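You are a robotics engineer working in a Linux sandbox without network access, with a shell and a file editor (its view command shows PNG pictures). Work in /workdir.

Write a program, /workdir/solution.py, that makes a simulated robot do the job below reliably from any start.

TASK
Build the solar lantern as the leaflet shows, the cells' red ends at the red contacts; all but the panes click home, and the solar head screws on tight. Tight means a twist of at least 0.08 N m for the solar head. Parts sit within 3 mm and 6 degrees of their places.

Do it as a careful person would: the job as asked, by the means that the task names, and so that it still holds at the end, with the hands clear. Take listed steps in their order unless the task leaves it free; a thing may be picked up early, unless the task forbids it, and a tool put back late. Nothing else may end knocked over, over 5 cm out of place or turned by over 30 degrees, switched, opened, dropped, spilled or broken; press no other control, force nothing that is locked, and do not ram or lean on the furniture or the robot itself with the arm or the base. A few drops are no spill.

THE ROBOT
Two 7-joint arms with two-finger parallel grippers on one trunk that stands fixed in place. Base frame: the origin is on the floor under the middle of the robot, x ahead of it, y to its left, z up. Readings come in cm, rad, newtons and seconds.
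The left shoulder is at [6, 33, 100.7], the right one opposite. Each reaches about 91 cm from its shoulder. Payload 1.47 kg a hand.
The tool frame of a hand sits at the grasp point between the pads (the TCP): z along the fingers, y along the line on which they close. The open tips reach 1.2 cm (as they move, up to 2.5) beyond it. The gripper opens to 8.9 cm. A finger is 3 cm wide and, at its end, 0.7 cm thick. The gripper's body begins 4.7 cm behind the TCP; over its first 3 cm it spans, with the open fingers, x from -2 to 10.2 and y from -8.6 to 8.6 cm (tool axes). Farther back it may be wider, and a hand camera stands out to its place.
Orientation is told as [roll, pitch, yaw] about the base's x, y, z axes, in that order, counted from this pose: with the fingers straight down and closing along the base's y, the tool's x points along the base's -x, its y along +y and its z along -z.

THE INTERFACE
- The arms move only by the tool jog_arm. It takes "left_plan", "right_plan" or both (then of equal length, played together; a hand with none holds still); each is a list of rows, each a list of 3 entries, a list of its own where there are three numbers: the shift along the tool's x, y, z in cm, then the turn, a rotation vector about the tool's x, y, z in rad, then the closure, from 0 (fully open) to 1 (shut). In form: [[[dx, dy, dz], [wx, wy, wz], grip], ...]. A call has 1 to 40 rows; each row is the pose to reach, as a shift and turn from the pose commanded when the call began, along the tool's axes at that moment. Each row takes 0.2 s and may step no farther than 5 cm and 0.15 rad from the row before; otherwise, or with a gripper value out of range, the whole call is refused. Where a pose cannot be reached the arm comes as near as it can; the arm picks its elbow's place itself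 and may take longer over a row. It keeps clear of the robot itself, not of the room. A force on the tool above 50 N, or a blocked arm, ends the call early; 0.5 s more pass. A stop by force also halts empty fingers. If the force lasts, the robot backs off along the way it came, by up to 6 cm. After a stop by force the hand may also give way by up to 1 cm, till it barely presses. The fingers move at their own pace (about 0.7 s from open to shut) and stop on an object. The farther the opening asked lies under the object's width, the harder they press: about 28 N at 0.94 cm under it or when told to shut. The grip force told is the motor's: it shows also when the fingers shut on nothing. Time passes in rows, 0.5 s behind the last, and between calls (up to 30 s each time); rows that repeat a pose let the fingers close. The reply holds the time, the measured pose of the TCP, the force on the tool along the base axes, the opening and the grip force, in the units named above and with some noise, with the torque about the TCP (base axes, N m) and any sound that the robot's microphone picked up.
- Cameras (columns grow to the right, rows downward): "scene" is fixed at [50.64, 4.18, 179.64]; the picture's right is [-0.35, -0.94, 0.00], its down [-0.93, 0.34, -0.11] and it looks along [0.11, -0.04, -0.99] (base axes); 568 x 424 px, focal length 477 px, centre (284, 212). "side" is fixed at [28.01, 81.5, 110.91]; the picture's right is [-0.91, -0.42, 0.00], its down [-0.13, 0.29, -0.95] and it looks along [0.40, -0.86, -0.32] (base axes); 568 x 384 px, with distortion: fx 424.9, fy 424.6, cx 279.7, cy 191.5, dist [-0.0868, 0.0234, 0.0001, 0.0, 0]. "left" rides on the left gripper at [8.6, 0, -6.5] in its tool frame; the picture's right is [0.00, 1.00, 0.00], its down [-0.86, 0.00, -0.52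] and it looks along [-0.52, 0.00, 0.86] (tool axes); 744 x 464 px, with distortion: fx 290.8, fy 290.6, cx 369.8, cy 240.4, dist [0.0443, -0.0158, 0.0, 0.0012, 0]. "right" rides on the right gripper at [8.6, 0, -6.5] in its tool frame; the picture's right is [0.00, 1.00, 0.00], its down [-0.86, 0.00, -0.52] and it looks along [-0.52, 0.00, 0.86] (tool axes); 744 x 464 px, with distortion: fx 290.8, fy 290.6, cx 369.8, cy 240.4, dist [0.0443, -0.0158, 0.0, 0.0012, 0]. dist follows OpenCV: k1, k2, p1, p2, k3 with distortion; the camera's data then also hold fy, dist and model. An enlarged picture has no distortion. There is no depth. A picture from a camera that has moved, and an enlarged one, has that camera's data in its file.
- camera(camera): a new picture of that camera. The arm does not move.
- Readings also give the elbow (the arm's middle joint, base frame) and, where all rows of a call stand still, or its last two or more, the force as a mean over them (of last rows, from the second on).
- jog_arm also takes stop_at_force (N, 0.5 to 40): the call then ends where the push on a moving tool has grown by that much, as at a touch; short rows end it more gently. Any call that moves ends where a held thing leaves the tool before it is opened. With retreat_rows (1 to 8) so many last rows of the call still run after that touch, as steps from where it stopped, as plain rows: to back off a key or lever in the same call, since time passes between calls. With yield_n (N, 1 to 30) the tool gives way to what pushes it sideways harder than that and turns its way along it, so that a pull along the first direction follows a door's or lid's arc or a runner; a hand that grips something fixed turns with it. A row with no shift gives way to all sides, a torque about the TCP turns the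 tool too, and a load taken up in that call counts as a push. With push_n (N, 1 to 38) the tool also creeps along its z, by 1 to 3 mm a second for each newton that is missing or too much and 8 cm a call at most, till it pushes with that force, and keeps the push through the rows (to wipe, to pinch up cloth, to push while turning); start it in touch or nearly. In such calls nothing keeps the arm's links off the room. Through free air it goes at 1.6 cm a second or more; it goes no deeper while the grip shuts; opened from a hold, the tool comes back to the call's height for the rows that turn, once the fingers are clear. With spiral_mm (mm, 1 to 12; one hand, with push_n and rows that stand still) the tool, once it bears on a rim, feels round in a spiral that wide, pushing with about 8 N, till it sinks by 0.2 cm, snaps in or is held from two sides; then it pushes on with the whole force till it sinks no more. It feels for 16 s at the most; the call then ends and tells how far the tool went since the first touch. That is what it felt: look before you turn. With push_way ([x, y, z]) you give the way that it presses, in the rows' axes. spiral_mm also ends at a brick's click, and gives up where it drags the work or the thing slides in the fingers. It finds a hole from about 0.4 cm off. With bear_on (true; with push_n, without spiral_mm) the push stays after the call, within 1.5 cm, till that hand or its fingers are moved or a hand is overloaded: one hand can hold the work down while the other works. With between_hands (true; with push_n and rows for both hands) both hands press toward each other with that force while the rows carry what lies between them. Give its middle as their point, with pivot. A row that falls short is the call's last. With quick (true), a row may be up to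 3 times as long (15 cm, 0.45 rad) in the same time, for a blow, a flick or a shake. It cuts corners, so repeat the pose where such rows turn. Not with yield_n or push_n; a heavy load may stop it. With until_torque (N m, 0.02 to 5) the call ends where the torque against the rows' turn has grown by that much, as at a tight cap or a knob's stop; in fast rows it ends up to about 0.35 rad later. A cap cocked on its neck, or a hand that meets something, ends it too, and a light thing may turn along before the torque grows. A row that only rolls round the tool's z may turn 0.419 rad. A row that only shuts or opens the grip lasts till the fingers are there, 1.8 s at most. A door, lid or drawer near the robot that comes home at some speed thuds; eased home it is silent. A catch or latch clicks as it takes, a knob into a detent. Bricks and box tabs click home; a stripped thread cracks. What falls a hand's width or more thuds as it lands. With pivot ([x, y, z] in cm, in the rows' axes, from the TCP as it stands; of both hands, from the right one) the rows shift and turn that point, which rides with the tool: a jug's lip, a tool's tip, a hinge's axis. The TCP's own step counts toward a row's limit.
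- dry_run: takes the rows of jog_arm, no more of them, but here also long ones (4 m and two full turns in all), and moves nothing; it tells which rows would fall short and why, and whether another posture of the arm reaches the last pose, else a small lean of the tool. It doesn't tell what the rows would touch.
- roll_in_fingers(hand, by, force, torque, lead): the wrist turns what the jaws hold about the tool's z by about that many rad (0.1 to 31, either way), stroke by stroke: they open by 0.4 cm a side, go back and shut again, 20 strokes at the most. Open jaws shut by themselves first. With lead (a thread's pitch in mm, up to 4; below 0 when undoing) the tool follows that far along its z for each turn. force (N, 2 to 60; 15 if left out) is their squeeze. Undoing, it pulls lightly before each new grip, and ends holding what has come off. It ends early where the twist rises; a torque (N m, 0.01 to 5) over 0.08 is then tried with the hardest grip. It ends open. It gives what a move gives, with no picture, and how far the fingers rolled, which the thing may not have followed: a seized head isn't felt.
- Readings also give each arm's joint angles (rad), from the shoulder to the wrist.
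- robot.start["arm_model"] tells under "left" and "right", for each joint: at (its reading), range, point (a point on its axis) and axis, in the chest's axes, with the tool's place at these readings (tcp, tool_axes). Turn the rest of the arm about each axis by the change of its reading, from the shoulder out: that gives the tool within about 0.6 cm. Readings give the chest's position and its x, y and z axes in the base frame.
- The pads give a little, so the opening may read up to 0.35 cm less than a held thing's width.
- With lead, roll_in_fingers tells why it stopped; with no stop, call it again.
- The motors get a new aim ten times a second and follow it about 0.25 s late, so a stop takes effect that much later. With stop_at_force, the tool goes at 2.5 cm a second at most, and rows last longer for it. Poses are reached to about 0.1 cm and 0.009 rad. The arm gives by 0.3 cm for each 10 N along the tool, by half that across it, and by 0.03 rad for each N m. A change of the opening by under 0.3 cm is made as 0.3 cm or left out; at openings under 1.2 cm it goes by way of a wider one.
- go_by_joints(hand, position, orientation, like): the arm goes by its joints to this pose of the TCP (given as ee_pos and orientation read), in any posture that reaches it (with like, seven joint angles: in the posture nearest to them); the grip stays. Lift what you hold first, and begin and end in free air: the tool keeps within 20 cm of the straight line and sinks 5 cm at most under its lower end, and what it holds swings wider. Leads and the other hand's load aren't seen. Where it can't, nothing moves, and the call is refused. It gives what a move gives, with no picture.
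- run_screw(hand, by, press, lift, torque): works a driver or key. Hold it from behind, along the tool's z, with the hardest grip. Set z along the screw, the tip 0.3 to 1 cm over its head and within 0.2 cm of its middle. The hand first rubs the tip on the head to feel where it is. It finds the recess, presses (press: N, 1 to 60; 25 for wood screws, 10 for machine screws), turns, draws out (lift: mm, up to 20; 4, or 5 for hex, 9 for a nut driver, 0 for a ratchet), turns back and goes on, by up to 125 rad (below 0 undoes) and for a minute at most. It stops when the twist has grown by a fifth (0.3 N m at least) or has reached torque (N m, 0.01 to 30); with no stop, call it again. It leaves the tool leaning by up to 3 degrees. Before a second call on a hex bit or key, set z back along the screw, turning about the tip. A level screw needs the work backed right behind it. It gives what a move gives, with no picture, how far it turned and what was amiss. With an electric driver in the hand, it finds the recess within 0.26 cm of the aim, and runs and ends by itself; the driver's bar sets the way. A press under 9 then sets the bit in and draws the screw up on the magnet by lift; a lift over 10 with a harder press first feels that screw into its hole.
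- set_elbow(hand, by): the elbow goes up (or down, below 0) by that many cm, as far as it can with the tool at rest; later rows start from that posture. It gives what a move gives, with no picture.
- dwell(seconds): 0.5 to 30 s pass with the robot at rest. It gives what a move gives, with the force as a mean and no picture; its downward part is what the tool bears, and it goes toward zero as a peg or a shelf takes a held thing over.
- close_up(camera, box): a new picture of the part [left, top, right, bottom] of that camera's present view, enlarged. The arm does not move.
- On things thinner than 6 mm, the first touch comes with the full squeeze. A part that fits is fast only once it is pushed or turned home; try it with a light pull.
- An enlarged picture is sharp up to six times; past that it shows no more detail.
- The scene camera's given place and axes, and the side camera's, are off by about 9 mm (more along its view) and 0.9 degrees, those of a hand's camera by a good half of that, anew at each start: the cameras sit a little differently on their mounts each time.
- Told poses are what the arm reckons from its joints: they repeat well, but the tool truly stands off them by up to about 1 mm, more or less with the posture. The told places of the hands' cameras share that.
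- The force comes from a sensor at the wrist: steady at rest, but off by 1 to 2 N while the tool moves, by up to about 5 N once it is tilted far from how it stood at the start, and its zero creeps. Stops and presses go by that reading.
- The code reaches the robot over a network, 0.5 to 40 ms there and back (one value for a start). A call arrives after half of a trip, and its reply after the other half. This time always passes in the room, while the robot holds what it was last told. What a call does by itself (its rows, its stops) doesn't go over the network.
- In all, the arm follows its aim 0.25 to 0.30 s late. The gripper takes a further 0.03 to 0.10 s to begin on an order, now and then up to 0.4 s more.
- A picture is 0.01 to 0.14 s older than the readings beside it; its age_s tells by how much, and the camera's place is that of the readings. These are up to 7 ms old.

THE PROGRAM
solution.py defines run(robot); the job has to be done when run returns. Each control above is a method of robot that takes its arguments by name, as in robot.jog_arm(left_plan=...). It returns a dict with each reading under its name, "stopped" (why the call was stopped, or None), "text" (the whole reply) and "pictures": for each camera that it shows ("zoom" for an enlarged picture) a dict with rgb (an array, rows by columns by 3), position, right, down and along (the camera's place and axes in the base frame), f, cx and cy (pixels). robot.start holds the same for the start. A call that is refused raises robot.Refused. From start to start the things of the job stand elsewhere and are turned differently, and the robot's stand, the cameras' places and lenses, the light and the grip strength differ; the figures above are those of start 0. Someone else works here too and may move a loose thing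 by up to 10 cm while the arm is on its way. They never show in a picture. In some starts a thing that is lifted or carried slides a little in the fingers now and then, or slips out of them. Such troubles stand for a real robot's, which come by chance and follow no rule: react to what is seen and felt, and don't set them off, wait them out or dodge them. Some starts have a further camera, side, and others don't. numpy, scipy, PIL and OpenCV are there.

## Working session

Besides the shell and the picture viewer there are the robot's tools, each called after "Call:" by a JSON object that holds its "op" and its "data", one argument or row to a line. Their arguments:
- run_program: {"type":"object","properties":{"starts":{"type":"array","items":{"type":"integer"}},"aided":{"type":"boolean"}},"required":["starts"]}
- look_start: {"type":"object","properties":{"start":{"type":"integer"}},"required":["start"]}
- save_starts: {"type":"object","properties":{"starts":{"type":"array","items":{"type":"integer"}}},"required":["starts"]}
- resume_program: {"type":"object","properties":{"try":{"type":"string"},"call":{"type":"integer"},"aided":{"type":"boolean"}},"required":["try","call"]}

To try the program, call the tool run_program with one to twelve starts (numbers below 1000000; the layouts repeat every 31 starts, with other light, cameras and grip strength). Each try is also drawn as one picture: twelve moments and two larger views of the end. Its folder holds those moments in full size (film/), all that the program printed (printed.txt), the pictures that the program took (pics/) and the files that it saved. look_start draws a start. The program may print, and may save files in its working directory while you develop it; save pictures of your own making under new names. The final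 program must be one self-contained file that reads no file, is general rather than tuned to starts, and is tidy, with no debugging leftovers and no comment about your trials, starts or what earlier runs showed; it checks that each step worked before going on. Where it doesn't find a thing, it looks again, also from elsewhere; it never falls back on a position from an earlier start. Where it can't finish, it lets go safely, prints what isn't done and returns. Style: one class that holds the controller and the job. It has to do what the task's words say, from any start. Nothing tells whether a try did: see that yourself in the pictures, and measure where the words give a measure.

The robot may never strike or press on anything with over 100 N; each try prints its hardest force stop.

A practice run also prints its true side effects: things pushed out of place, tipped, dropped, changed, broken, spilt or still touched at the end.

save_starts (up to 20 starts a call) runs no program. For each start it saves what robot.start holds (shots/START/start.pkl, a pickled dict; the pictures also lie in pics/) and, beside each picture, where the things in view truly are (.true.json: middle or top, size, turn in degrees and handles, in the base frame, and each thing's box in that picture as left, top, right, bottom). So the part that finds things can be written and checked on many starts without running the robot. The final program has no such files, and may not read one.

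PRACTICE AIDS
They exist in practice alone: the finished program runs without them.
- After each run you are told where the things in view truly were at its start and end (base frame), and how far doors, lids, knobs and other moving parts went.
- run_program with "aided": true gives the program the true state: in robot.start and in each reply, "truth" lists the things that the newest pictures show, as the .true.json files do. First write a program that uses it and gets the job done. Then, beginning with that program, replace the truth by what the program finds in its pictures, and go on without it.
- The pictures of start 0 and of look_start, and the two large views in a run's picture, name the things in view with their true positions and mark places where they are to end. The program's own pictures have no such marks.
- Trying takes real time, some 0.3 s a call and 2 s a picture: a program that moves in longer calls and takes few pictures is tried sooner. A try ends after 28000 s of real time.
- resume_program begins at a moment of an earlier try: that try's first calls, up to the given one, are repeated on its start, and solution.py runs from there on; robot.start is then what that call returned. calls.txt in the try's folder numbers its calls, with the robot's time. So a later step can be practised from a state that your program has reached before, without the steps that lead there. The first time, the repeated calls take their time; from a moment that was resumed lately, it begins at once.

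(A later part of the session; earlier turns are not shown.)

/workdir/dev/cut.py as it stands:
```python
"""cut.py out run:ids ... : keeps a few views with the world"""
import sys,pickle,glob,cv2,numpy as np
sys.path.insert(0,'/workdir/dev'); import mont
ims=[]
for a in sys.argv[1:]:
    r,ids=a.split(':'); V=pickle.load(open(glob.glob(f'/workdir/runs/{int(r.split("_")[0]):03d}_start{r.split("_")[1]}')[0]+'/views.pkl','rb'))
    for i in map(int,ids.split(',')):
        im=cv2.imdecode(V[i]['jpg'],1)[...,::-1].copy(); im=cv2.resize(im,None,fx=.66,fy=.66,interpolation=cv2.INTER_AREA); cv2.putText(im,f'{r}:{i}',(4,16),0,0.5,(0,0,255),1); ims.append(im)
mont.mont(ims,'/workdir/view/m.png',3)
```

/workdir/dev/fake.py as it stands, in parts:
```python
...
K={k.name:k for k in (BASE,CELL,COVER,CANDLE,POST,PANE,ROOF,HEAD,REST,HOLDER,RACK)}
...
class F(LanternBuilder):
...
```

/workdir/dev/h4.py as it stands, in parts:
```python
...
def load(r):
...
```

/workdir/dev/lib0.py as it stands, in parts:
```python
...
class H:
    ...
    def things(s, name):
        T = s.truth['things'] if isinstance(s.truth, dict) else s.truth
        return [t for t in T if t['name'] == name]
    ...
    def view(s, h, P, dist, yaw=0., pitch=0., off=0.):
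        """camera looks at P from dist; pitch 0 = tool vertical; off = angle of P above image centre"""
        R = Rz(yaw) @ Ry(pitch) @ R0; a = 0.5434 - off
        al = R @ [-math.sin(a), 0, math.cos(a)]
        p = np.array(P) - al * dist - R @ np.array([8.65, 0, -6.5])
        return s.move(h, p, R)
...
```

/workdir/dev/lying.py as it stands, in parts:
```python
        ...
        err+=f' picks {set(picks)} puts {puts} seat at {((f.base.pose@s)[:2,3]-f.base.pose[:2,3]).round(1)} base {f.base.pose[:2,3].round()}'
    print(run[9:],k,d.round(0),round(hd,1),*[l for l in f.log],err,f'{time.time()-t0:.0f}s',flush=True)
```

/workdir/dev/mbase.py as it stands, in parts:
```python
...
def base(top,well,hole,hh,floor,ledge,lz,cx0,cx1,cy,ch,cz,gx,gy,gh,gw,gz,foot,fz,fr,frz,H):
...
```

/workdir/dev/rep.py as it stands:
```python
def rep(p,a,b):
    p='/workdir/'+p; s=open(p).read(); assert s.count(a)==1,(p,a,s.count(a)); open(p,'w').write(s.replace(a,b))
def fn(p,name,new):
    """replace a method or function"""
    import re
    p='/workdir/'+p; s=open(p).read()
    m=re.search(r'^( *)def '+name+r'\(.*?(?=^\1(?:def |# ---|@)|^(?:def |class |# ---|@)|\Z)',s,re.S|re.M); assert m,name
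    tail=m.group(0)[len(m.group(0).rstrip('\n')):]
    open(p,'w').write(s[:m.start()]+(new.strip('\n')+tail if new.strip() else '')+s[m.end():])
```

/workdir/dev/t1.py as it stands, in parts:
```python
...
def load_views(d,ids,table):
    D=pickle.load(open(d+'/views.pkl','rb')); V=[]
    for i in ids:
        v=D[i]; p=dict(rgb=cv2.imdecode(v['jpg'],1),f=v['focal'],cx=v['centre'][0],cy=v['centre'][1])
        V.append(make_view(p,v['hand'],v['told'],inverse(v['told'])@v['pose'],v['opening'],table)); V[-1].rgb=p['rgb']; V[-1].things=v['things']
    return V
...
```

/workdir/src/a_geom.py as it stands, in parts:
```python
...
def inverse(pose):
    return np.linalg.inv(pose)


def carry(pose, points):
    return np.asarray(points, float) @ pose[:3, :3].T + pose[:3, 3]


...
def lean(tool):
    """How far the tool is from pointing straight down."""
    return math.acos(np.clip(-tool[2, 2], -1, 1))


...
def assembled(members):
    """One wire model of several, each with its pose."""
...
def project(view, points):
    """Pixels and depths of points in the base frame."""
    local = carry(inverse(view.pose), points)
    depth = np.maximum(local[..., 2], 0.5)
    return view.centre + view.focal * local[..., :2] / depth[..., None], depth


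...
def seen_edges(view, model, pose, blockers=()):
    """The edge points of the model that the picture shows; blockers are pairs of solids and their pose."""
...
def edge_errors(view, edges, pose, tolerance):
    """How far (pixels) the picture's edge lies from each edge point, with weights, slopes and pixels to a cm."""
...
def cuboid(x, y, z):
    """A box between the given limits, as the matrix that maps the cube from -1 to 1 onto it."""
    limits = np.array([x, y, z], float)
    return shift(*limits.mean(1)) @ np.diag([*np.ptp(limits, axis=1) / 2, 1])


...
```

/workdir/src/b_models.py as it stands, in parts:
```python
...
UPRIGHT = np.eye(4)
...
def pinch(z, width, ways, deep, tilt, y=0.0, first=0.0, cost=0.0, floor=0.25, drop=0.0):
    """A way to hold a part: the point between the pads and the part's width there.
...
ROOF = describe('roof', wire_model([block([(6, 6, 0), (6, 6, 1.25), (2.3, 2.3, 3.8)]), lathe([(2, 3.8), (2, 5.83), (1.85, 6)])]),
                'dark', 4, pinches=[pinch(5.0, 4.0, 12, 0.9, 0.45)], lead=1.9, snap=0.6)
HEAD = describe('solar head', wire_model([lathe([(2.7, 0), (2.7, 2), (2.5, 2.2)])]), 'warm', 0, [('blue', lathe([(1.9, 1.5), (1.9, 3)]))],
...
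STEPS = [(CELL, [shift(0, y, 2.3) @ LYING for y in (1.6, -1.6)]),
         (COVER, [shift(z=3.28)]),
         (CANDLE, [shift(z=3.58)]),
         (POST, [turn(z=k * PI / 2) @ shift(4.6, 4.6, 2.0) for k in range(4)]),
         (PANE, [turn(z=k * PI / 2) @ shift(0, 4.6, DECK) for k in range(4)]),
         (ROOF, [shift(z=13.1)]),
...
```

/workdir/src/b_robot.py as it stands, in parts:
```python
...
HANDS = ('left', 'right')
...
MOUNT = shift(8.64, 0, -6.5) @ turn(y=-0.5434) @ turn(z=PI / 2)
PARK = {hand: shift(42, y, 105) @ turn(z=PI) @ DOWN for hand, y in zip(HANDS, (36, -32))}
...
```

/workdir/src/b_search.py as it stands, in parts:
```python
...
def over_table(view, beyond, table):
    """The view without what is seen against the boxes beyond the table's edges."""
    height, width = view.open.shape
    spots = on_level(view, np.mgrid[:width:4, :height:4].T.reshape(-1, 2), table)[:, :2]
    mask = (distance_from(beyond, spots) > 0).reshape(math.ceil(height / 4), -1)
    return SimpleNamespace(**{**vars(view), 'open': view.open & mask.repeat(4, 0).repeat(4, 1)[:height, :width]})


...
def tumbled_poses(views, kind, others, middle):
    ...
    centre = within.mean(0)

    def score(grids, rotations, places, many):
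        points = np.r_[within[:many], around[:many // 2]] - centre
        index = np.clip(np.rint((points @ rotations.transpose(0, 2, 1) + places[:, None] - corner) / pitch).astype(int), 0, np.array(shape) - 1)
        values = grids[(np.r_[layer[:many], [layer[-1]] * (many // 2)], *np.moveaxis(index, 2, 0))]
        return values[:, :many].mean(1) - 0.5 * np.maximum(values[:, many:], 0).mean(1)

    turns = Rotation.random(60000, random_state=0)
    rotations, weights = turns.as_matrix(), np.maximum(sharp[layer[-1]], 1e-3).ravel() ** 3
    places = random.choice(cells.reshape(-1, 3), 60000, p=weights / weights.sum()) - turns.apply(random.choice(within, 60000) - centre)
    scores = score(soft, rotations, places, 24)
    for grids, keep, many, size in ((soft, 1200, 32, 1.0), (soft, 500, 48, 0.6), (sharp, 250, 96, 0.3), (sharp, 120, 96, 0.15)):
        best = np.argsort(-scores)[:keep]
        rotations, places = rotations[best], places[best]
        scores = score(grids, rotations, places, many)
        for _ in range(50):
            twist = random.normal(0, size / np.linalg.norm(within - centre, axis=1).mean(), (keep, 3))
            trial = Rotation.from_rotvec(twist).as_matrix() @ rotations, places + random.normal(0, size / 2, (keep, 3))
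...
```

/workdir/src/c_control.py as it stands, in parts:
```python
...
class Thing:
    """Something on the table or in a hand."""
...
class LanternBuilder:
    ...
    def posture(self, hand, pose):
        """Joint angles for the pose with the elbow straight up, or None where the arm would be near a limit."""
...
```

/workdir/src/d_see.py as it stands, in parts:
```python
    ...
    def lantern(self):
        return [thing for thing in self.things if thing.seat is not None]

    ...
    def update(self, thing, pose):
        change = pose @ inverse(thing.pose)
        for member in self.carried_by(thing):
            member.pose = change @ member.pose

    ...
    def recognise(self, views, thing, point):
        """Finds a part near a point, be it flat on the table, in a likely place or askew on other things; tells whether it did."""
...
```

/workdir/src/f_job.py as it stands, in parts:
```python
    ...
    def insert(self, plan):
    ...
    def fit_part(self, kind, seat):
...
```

```bash
cd /workdir; for r in 11 21 22 23; do for d in runs/0${r}_start*; do awk -v d=${d##*/} '/^PICK/{p=$2" "$3} /MISHAP/{print d" ["p"]" substr($0,9,75)}' $d/log.txt | head -2; done; done 2>/dev/null; grep -h "not where it was" -B3 runs/030_start101/log.txt | cut -c1-140 | head
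```

```text
021_start43 [battery cover] 142.1 there is no clear way for the arm
021_start43 [battery cover] 147.2 there is no clear way for the arm
021_start44 [cell left] 159.5 the cell is not where it was
021_start44 [cell left] 163.5 the cell lies so that it cannot be taken to its place
021_start48 [pane right] 422.2 the pane rack is not where it was
021_start48 [pane right] 648.5 the pane does not go in
021_start50 [base right] 126.8 the base is not where it was
021_start50 [cell left] 151.7 stopped in row 2 (left hand): the force on the tool changed by as mu
021_start52 [cell left] 181.8 the fingers met something over the cell
021_start52 [cell left] 192.1 the fingers met something over the cell
022_start53 [post right] 330.4 there is no clear way for the arm
022_start53 [post right] 332.6 there is no clear way for the arm
022_start54 [roof left] 655.3 the base is not where it was
022_start54 [roof left] 802.3 the base is not to be seen
022_start55 [candle right] 259.2 it found no way there; nothing moved
022_start55 [candle right] 260.6 it found no way there; nothing moved
022_start56 [candle left] 246.7 it found no way there; nothing moved
022_start56 [candle left] 247.8 it found no way there; nothing moved
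022_start57 [base right] 135.2 the base is not where it was
022_start57 [pane right] 539.0 stopped in row 4 (right hand): the held thing left the tool; the com
022_start60 [candle left] 310.4 it found no way there; nothing moved
022_start60 [pane right] 517.7 the pane is not in its seat
022_start61 [candle left] 299.4 it found no way there; nothing moved
022_start61 [candle left] 300.6 it found no way there; nothing moved
023_start63 [pane right] 463.8 stopped (right hand): the held thing left the tool; the commanded po
023_start63 [pane right] 697.8 the pane does not go in
023_start64 [base right] 145.7 stopped (right hand): the held thing left the tool; the commanded po
023_start65 [roof left] 611.8 the roof is not where it was
023_start66 [battery cover] 135.1 the battery cover is not where it was
023_start80 [battery cover] 259.5 the candle lies so that it cannot be taken to its place
023_start80 [battery cover] 290.9 the candle lies so that it cannot be taken to its place
    156 358s jog_ r [44.33 -3.59 78.18] F [-0.2 -0.3  0.1] w 4.03 j3 -0.02  
    157 359s jog_ r [44.35 -3.53 82.14] F [ 0.1 -0.4  0. ] w 4.03 j3 0.04  
      fit candle [39] [-0.87 -0.63 -0.02  0.   -0.   -0.11] 0.19
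  MISHAP 359.4 the candle is not where it was
```

```bash
cd /workdir; grep -B14 -A6 "655.3 the base" runs/022_start54/log.txt | cut -c1-170; grep -B7 "422.2 the pane" runs/021_start48/log.txt | cut -c1-150;  grep -B7 "126.8 the" runs/021_start50/log.txt | cut -c1-150; grep -B16 "359.4 the candle" runs/030_start101/log.txt | cut -c1-150
```

```text
  placed pane [-0.08 -0.04 -0.31  0.   -0.01 -0.01]
PICK roof left call 347 [84.85 17.87 73.98] -> [58.19 -3.79 87.19] cost 3.49
    348 638s jog_ l [ 35.49   2.97 108.09] F [-0.9  0.8  0.9] w 5.36 j3 0.01  
    349 640s go_b r [ 41.96 -32.02 104.98] F [-1.   0.8  0.3] w 1.0 j3 -0.0  
    350 644s go_b l [84.62 17.94 85.  ] F [-0.6  0.5  0.9] w 5.36 j3 -0.01  
      fit roof [82] [-0.49 -0.04  0.07  0.    0.    0.  ] 0.71
    352 645s jog_ l [84.16 17.75 84.36] F [-0.9  0.7  1. ] w 5.36 j3 -0.01  
    353 647s jog_ l [84.15 17.74 81.03] F [-0.8  0.7  0.9] w 5.36 j3 -0.01 {'stop_at_force': 5} 
    354 648s jog_ l [84.15 17.75 81.04] F [-0.9  0.7  1. ] w 4.0 j3 -0.01  
    355 650s jog_ l [84.11 17.76 85.06] F [-0.7  0.8 -0.2] w 4.0 j3 -0.01  
    356 652s jog_ l [84.18 17.7  98.41] F [-0.5  0.3  0. ] w 4.0 j3 -0.01  
    357 654s go_b l [57.94 -3.6  98.38] F [-0.7  0.7 -0.2] w 4.0 j3 0.03  
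    358 655s jog_ l [57.96 -3.69 96.11] F [-0.8  0.8 -0.3] w 4.0 j3 0.03 {'stop_at_force': 8} 
      fit base [83] [0. 0. 0. 0. 0. 0.] 0.0
  MISHAP 655.3 the base is not where it was
    360 657s jog_ l [57.98 -3.76 99.06] F [-0.8  0.6 -0.3] w 4.0 j3 0.04  
      fit roof [84] [ 0.04  0.01 -0.01  0.   -0.    0.  ] 0.78
      fit roof [84] [ 0.05  0.01 -0.   -0.   -0.    0.  ] 0.77
  seek base [58.17 -3.85 74.09]
    362 660s go_b l [ 42.02  36.01 104.97] F [ 0.2  0.5 -0.3] w 4.0 j3 -0.0  
    363 662s go_b r [ 62.67  -1.23 101.46] F [-0.9  0.8  0.9] w 1.0 j3 0.02  
  placed post [-0.01  0.01 -0.04 -0.01  0.    0.01]
PICK pane right call 248 [ 64.49 -22.02  74.64] -> [61.75 -2.07 77.74] cost 1.19
    249 415s jog_ r [52.58 -6.75 90.75] F [ 0.3  0.4 -0.1] w 1.71 j3 0.07  
    250 416s jog_ r [52.61 -6.76 94.18] F [ 0.2  0.3 -0.1] w 1.71 j3 0.07  
    251 418s go_b r [ 64.49 -21.89  94.2 ] F [0.2 0.  0.2] w 1.71 j3 -0.0  
    252 422s jog_ r [ 64.56 -22.25  88.32] F [0.2 0.  0.1] w 1.71 j3 -0.0 {'stop_at_force': 8} 
      fit pane rack [52] [ 0.05 -0.    0.03 -0.    0.   -0.  ] 0.43
  MISHAP 422.2 the pane rack is not where it was
      fit base [16] [ 0.04  0.02  0.02 -0.   -0.    0.  ] 0.9
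      fit base [16] [ 0.04  0.02  0.02 -0.   -0.    0.  ] 0.9
    61 122s jog_ r [58.39  1.6  82.02] F [-5.6 -5.7 21.9] w 1.81 j3 -0.02  
    62 124s jog_ r [58.35  1.59 82.05] F [-0.5 -0.8 -1.4] w 1.81 j3 -0.01 {'stop_at_force': 3} ['stopped in row 3 (right hand): touch']
    63 126s jog_ r [58.23  1.65 81.96] F [ 0.9 -0.4 -0.3] w 2.35 j3 -0.01  
    64 127s jog_ r [58.19  1.67 85.98] F [ 0.3  0.1 -0.4] w 2.35 j3 -0.01  
      fit base [17] [-0.22  0.66  0.13 -0.   -0.   -0.04] 0.22
  MISHAP 126.8 the base is not where it was
    144 341s jog_ r [ 52.66 -14.81  82.11] F [0.3 0.4 0.3] w 4.75 j3 -0.01 {'stop_at_force': 8} 
      fit candle [37] [ 0.21 -0.03  0.03  0.    0.   -0.  ] 0.93
    146 342s jog_ r [ 52.96 -14.8   81.4 ] F [0.2 0.6 0.2] w 4.75 j3 -0.02  
    147 344s jog_ r [ 52.87 -14.77  78.11] F [0.4 0.5 0.1] w 4.75 j3 -0.02 {'stop_at_force': 5} 
    148 346s jog_ r [ 52.86 -14.77  78.11] F [0.2 0.6 0.2] w 3.35 j3 -0.02  
    149 347s jog_ r [ 52.87 -14.76  82.06] F [ 0.1  0.6 -0.2] w 3.35 j3 -0.01  
    150 348s jog_ r [ 52.85 -14.74  85.62] F [ 0.   0.4 -0.2] w 3.35 j3 -0.01  
    151 350s go_b r [44.24 -3.56 85.73] F [-0.4  0.  -0.3] w 3.35 j3 0.06  
    152 352s jog_ r [44.39 -3.49 82.08] F [ 0.  -0.2 -0.1] w 3.35 j3 0.03 {'stop_at_force': 8} 
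      fit candle [38] [-0.01  0.    0.09  0.    0.01  0.01] 0.91
      fit candle [38] [0.01 0.   0.09 0.   0.02 0.01] 0.93
    154 354s jog_ r [44.32 -3.55 79.71] F [ 0.1 -0.1 -0.1] w 3.35 j3 -0.01 {'stop_at_force': 5} 
    155 357s jog_ r [44.33 -3.58 78.18] F [0.  0.  0.2] w 3.35 j3 -0.02 {'stop_at_force': 3} ['stopped in row 10 (right hand): touch']
    156 358s jog_ r [44.33 -3.59 78.18] F [-0.2 -0.3  0.1] w 4.03 j3 -0.02  
    157 359s jog_ r [44.35 -3.53 82.14] F [ 0.1 -0.4  0. ] w 4.03 j3 0.04  
      fit candle [39] [-0.87 -0.63 -0.02  0.   -0.   -0.11] 0.19
  MISHAP 359.4 the candle is not where it was
```

```bash
cd /workdir; python3 dev/cut.py 22_54:83 23_64:84,85 30_104:150,151,152 ; grep -h "fit base" -A1 runs/023_start*/log.txt | grep -B1 "fit roof" | grep base | cut -c1-100 | head -20; python3 - <<'EOF'
import pickle
for s in (100,102,103,104):
    C=pickle.load(open(f'/workdir/runs/030_start{s}/cases.pkl','rb')); print(s,[(k,c['state']['things'][c['thing']][0],c['ids']) for k,c in enumerate(C)])
EOF
```

```text
      fit base [80] [-0.09  0.15 -0.01 -0.   -0.    0.  ] 0.83
      fit base [81] [ 0.01 -0.06  0.04 -0.    0.   -0.  ] 0.85
      fit base [82] [ 0.02  0.01  0.05 -0.    0.01  0.  ] 0.94
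      fit base [78] [-0.19  0.14  0.05 -0.    0.    0.  ] 0.94
      fit base [79] [-0.01 -0.02  0.05 -0.    0.   -0.  ] 0.92
      fit base [86] [-0.17  0.3  -0.08 -0.   -0.    0.01] 0.71
      fit base [87] [ 0.01 -0.05  0.05 -0.    0.   -0.  ] 0.81
      fit base [82] [ 0.27 -0.18 -0.03  0.    0.    0.  ] 0.73
      fit base [83] [-0.02  0.02 -0.03  0.    0.    0.  ] 0.88
      fit base [84] [-0.03 -0.02  0.1   0.   -0.   -0.  ] 0.84
      fit base [85] [ 0.05 -0.    0.03  0.   -0.    0.  ] 0.77
      fit base [87] [ 0.27 -0.16  0.    0.    0.01  0.01] 0.84
      fit base [88] [ 0.    0.02  0.08  0.    0.   -0.  ] 0.82
      fit base [103] [ 0.3   0.14  0.08 -0.    0.   -0.  ] 0.94
      fit base [104] [-0.02  0.01  0.01 -0.    0.   -0.  ] 0.97
      fit base [87] [ 0.04 -0.38  0.05  0.   -0.   -0.  ] 0.89
      fit base [88] [ 0.01 -0.   -0.02  0.   -0.   -0.  ] 0.95
      fit base [84] [ 0.02  0.18 -0.01 -0.   -0.    0.  ] 0.79
      fit base [85] [ 0.01  0.03  0.01 -0.   -0.    0.  ] 0.77
100 [(0, 'battery cover', [37, 38, 39]), (1, 'candle', [48, 49, 50]), (2, 'post', [63, 64, 65]), (3, 'pane', [87, 88, 89]), (4, 'pane', [101, 102, 103]), (5, 'pane', [107, 108, 109]), (6, 'pane', [110, 111, 112]), (7, 'pane', [116, 117, 118]), (8, 'pane', [119, 120, 121]), (9, 'pane', [122, 123, 124]), (10, 'pane', [128, 129, 130]), (11, 'pane', [131, 132, 133]), (12, 'pane', [137, 138, 139]), (13, 'pane', [140, 141, 142]), (14, 'roof', [145, 146, 147]), (15, 'solar head', [154, 155, 156])]
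102 [(0, 'cell', [25, 26, 27]), (1, 'battery cover', [36, 37, 38]), (2, 'candle', [47, 48, 49]), (3, 'candle', [53, 54, 55]), (4, 'post', [62, 63, 64])]
103 [(0, 'cell', [19, 20, 21]), (1, 'battery cover', [28, 29, 30]), (2, 'candle', [37, 38, 39]), (3, 'post', [46, 47, 48])]
104 [(0, 'cell', [18, 19, 20]), (1, 'battery cover', [27, 28, 29]), (2, 'candle', [38, 39, 40]), (3, 'candle', [44, 45, 46]), (4, 'post', [56, 57, 58]), (5, 'pane', [93, 94, 95]), (6, 'pane', [104, 105, 106]), (7, 'pane', [107, 108]), (8, 'pane', [109, 110, 111]), (9, 'pane', [119, 120]), (10, 'pane', [121, 122]), (11, 'roof', [162, 163, 164]), (12, 'roof', [168, 169, 170]), (13, 'roof', [172, 173, 174]), (14, 'roof', [176, 177, 178])]
```

View /workdir/view/m.png

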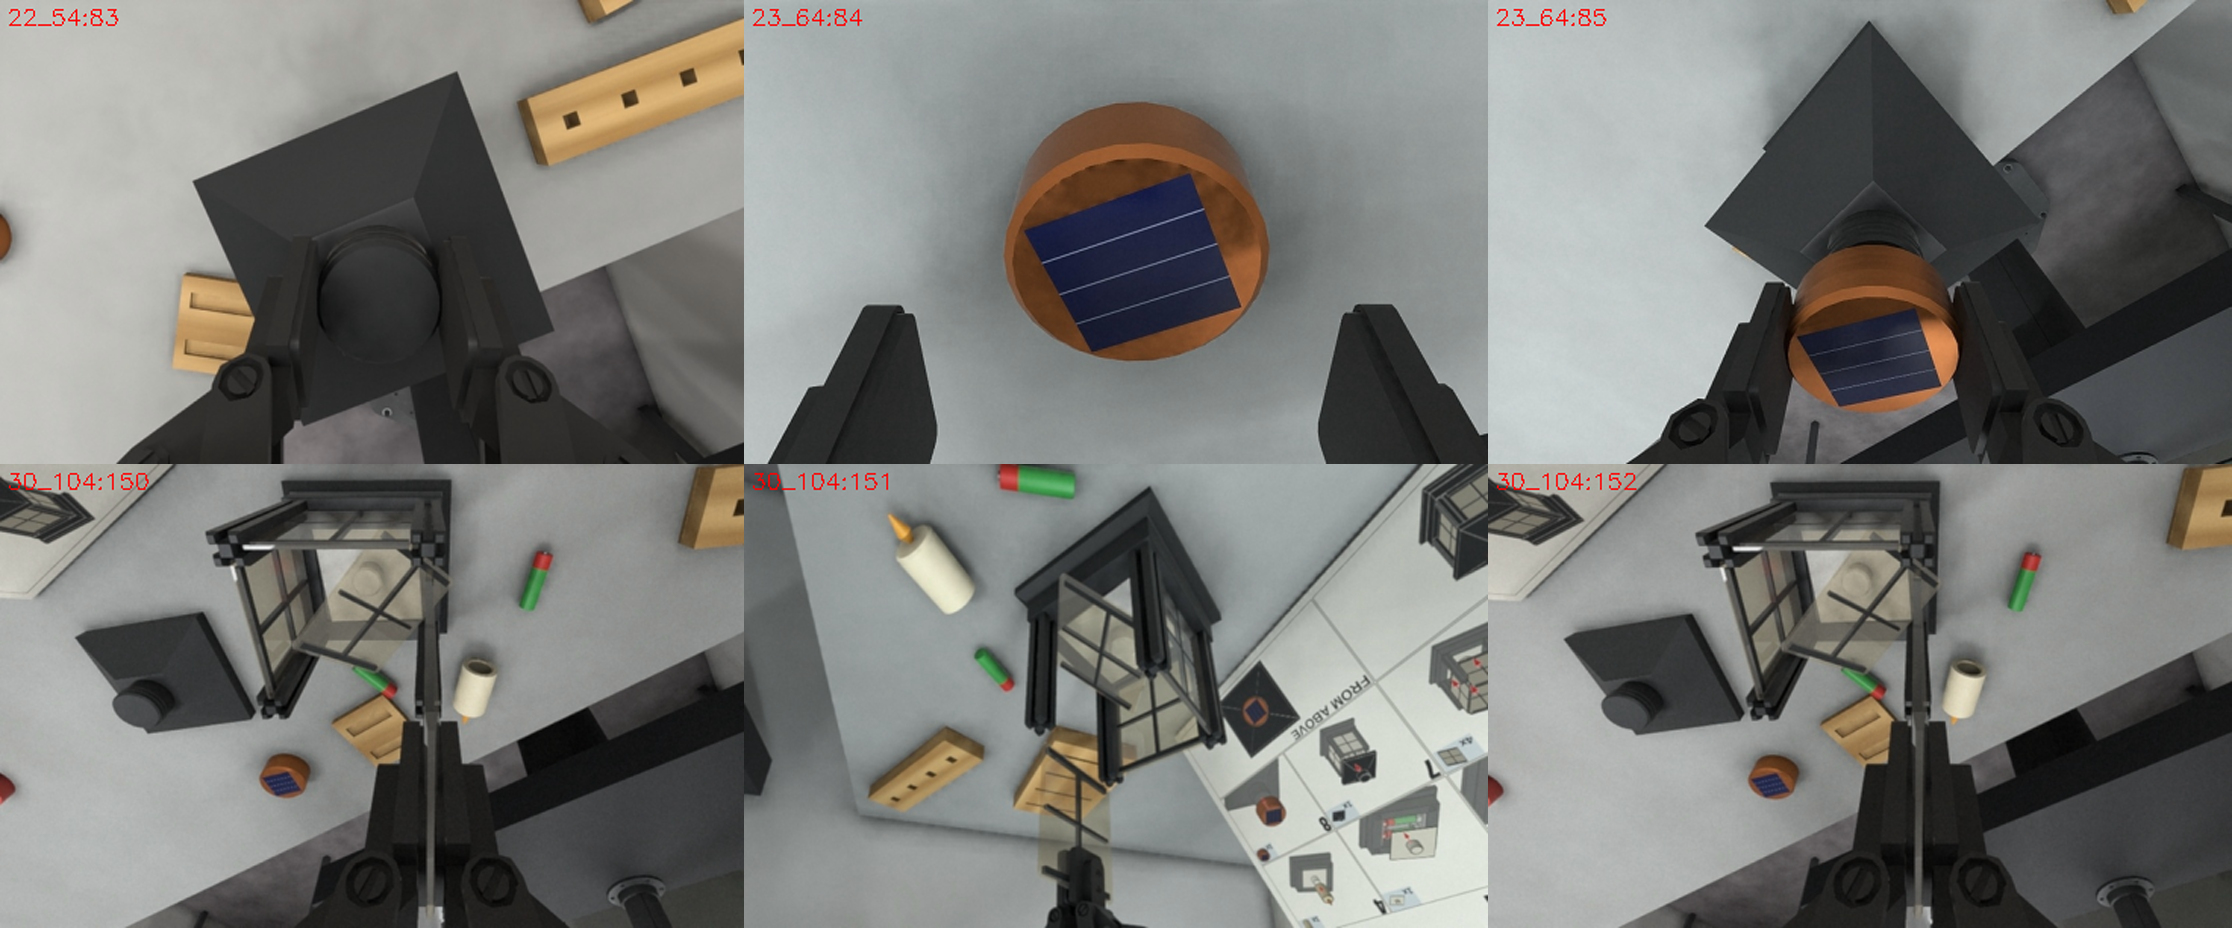

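```bash
cd /workdir; cat > dev/t2.py <<'EOF'
import sys; sys.argv=['x']
exec(open('/workdir/dev/t1.py').read().split("\nif __name__")[0])
for d in sorted(glob.glob('/workdir/runs/02[23]_start*')):
    FI=pickle.load(open(d+'/fits.pkl','rb')); ids=sorted({n for n,w,p,q in FI if w=='roof'}&{n for n,w,p,q in FI if w=='base'})
    if d.endswith('54'): ids=[83]
    if not ids: continue
    v=load_views(d,ids[-1:],74.)[0]; T=[(K[n],p) for n,p,f in v.things]; b=T[0][1]
    mem=[(k.model,inverse(b)@p) for k,p in T if np.linalg.norm((p-b)[:2,3])<7 and k is not ROOF]; roof=[p for k,p in T if k is ROOF][0]
    e=seen_edges(v,assembled(mem),b,[(ROOF.model.solids,roof),*v.blockers])
    print(d[-12:],len(e),(inverse(b)@v.pose)[:3,3].round(1),round(lean(v.told@inverse(MOUNT)),2))
EOF
python3 dev/t2.py
```

```text
/022_start53 682 [-6.8  7.  28.8] 0.02
/022_start54 0 [-1.6 -4.8 32.3] 0.45
/022_start55 493 [ 2.9  7.2 27.6] 0.01
/022_start56 369 [-7.   3.5 29.6] 0.2
/022_start58 789 [ 8.5 -3.3 29. ] 0.01
/022_start59 430 [-6.8  6.3 28.6] 0.01
/022_start61 500 [ 6.4  6.7 28.6] 0.01
/022_start62 522 [ 3.4  7.3 27.4] 0.01
/023_start64 432 [-6.7  3.6 28.8] 0.11
/023_start65 843 [-7.9  4.8 28.4] 0.0
/023_start66 894 [-8.   4.6 28.8] 0.01
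/023_start75 837 [ 7.4 -3.9 27.7] 0.0
/023_start76 883 [ 7.9 -4.1 28.9] 0.01
/023_start78 778 [-4.1  7.6 28. ] 0.01
/023_start81 773 [ 4.3 -7.6 27.5] 0.01
/023_start83 503 [-6.9  4.7 27.6] 0.01
```

```bash
cd /workdir; python3 - <<'EOF'
import sys; sys.path.insert(0,'dev')
from rep import *
rep('src/b_models.py',"pinches=[pinch(5.0, 4.0, 12, 0.9, 0.45)]","pinches=[pinch(5.0, 4.0, 12, 0.9, 0.2)]")
p='src/b_search.py'
rep(p,"""    turns = Rotation.random(60000, random_state=0)
    rotations, weights""","""    turns = Rotation.random(200000, random_state=0)
    turns = turns[turns.apply((0, 0, 1))[:, 2] > (0.5 if kind.rests[0] is UPRIGHT else -0.5)][:48000]
    rotations, weights""")
rep(p,"random.choice(cells.reshape(-1, 3), 60000, p=weights / weights.sum()) - turns.apply(random.choice(within, 60000) - centre)",
      "random.choice(cells.reshape(-1, 3), len(turns), p=weights / weights.sum()) - turns.apply(random.choice(within, len(turns)) - centre)")
EOF
cat > dev/cs.py <<'EOF'
"""cs.py RUN_START:case ... : runs recognise (and the planner) again on saved cases"""
import sys; ARGS=sys.argv[1:]; sys.argv=['x']
exec(open('/workdir/dev/t1.py').read().split("\nif __name__")[0])
import os
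def restore(f,S):
    S=dict(S); T=S.pop('things'); vars(f).update(S)
    f.things=[Thing(K[k],p,None,st_,seat=se,aim=a) for k,p,h,st_,se,a in T]
    for t,r in zip(f.things,T): t.home=None if r[2] is None else f.things[r[2]]
    f.base=f.things[0]
    for h in HANDS: f.q[h]=f.posture(h,PARK[h])
def overlay(view,model,pose):
    im=cv2.resize(np.clip(255*(view.rgb[...,::-1]/255.)**.7,0,255).astype(np.uint8),None,fx=2,fy=2,interpolation=cv2.INTER_CUBIC)
    e=seen_edges(view,model,pose,view.blockers)
    if len(e):
        for (u,v),m in zip(project(view,carry(pose,e[:,:3]))[0],edge_errors(view,e,pose,0.02)[1]): cv2.circle(im,(int((u*2+.5)*16),int((v*2+.5)*16)),12,(0,255,0) if m>.3 else (0,0,255),-1,cv2.LINE_AA,4)
    return im
ims=[]
for a in ARGS:
    r,ks=a.split(':'); d=glob.glob(f'/workdir/runs/{int(r.split("_")[0]):03d}_start{r.split("_")[1]}')[0]; C=pickle.load(open(d+'/cases.pkl','rb'))
    for k in map(int,ks.split(',')):
        c=C[k]; f=F(st); restore(f,c['state']); t=f.things[c['thing']]; N=[]; f.note=lambda *a: N.append(a)
        V=[over_table(v,[*f.room,f.front@cuboid((-200,0.5),(-200,200),(-1,0))],f.table) for v in load_views(d,c['ids'],f.table)]
        t0=time.time(); ok=f.recognise(V,t,c['point']); mid=(t.pose@t.kind.box)[:3,3]
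        tr=sorted([o for o in c['truth'] or [] if t.kind.name.split()[-1] in o['name'].split()[-1]],key=lambda o:np.linalg.norm(o['centre'][:2]-c['point']))
        print(r,k,t.kind.name,ok,mid,t.pose[:3,2],'askew'*t.askew,[(o['centre'],o['tilt']) for o in tr[:2]],f'{time.time()-t0:.0f}s')
        if os.environ.get('V'):
            for n in sorted([n for n in N if 'any' in n[0]],key=lambda n:-n[-1]-n[-2])[:int(os.environ['V'])]: print('     ',*[np.round(x,2) if not isinstance(x,str) else x for x in n[2:]])
        if os.environ.get('P') and ok:
            seats=[s for kd,ss in STEPS if kd is t.kind for s in ss if not any(np.linalg.norm((s-o.seat)[:2,3])<1 for o in f.lantern() if o.kind is kd)]
            seat=max(seats,key=lambda s:(f.base.pose@s)[0,3]); t0=time.time(); keep=t.pose
            for o in f.things:
                if o.kind is t.kind and o is not t and o.seat is None: o.kind=SimpleNamespace(**vars(o.kind))
            try: f.fit_part(t.kind,seat); print('     plan',f.log,f'{time.time()-t0:.0f}s')
            except Mishap as m: print('     NOPLAN',f.log,str(m)[-30:],f'{time.time()-t0:.0f}s')
            t.pose=keep
        for v in V[:3]+V[:3-len(V)]*(len(V)<3):
            im=overlay(v,t.kind.model,t.pose); c_=np.clip(project(v,mid if ok else np.r_[c['point'],78])[0]*2,150,np.array(im.shape[1::-1])-150).astype(int); ims.append(im[c_[1]-150:c_[1]+150,c_[0]-150:c_[0]+150].copy())
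cv2.imwrite('/workdir/view/m.png',np.vstack([np.hstack((ims+[ims[0]*0]*6)[k:k+6]) for k in range(0,len(ims),6)]))
EOF
V=3 P=1 python3 dev/cs.py 30_100:0 30_102:1,4 30_103:3 30_104:1,5,11 30_101:4
```

```text
30_100 0 battery cover True [58.37  5.97 75.69] [-0.26 -0.09  0.96] askew [([58.3, 6.0, 76.2], 17)] 8s
      askew [58.77  6.09 74.31] [ 0.25  0.1  -0.96] 0.92 0.57
      askew [58.37  5.97 75.69] [-0.26 -0.09  0.96] 0.9 0.54
      askew [58.37  5.97 75.69] [-0.26 -0.09  0.96] 0.9 0.54
     plan ['overL0.2/0.1'] 4s
30_102 1 battery cover True [57.11 14.3  75.6 ] [0.15 0.01 0.99] askew [([57.1, 14.4, 75.6], 8)] 7s
      askew [57.11 14.3  75.6 ] [0.15 0.01 0.99] 0.89 0.78
      askew [57.09 14.29 75.62] [0.14 0.01 0.99] 0.88 0.79
      askew [57.09 14.29 75.62] [0.14 0.01 0.99] 0.88 0.79
     plan ['overL0.1/0.0'] 4s
30_102 4 post True [58.18 -6.92 80.2 ] [-0.  0.  1.] askew [([58.3, -6.9, 80.1], 0), ([51.2, -26.9, 80.6], 0)] 14s
      askew [58.18 -6.92 80.2 ] [-0.  0.  1.] 0.88 0.7
      askew [58.18 -6.92 80.19] [-0.  0.  1.] 0.88 0.7
      askew [58.18 -6.93 80.46] [-0.01  0.01  1.  ] 0.85 0.66
     plan ['postR'] 1s
30_103 3 post True [ 48.03 -16.42  77.31] [-1.    0.02  0.01] askew [([48.1, -16.2, 77.0], 90), ([47.2, -23.2, 80.6], 0)] 10s
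      askew [ 48.03 -16.42  77.31] [-1.    0.02  0.01] 0.79 0.9
      askew [ 48.05 -16.23  77.42] [-1.    0.03  0.05] 0.76 0.89
      askew [ 48.2  -16.4   77.33] [-1.    0.01 -0.  ] 0.77 0.86
     plan ['postR0.8/0.8[9.0]'] 1s
30_104 1 battery cover True [54.08  0.85 78.47] [ 0.01 -0.01  1.  ] askew [([54.1, 0.9, 78.5], 0)] 9s
      askew [54.08  0.85 78.47] [ 0.01 -0.01  1.  ] 0.85 0.76
      askew [54.08  0.85 78.47] [ 0.01 -0.01  1.  ] 0.85 0.76
      askew [54.08  0.85 78.47] [ 0.01 -0.01  1.  ] 0.85 0.76
     plan ['overL'] 6s
30_104 5 pane False [52.55 -3.49 79.16] [ 0.01 -0.    1.  ]  [([53.1, 0.5, 80.4], 94), ([58.9, -1.7, 82.7], 0)] 16s
      askew [53.04  0.56 80.36] [ 0.26 -0.96  0.07] 0.76 0.27
      askew [52.95  0.53 80.29] [ 0.25 -0.96  0.08] 0.73 0.27
      askew [52.8   0.46 80.01] [ 0.26 -0.96  0.07] 0.7 0.23
30_104 11 roof False [56.65  6.01 77.08] [ 0.01 -0.    1.  ]  [([59.8, 23.9, 77.0], 180)] 9s
      askew [59.62 22.8  81.39] [-0.31 -0.07  0.95] 0.24 0.58
      askew [59.66 22.7  80.62] [-0.09 -0.27  0.96] 0.22 0.6
      askew [61.95 18.62 78.89] [ 0.28 -0.95 -0.17] 0.22 0.6
30_101 4 post True [ 57.6  -23.25  77.57] [-1.   -0.   -0.04] askew [([57.6, -23.2, 77.2], 90), ([62.9, -6.4, 82.1], 0)] 14s
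      askew [ 57.6  -23.25  77.57] [-1.   -0.   -0.04] 0.67 0.58
      askew [ 57.59 -23.41  77.84] [-0.99  0.07 -0.08] 0.61 0.62
      askew [ 57.27 -23.14  78.66] [-0.97 -0.   -0.22] 0.61 0.6
     NOPLAN [] t cannot be taken to its place 5s
```

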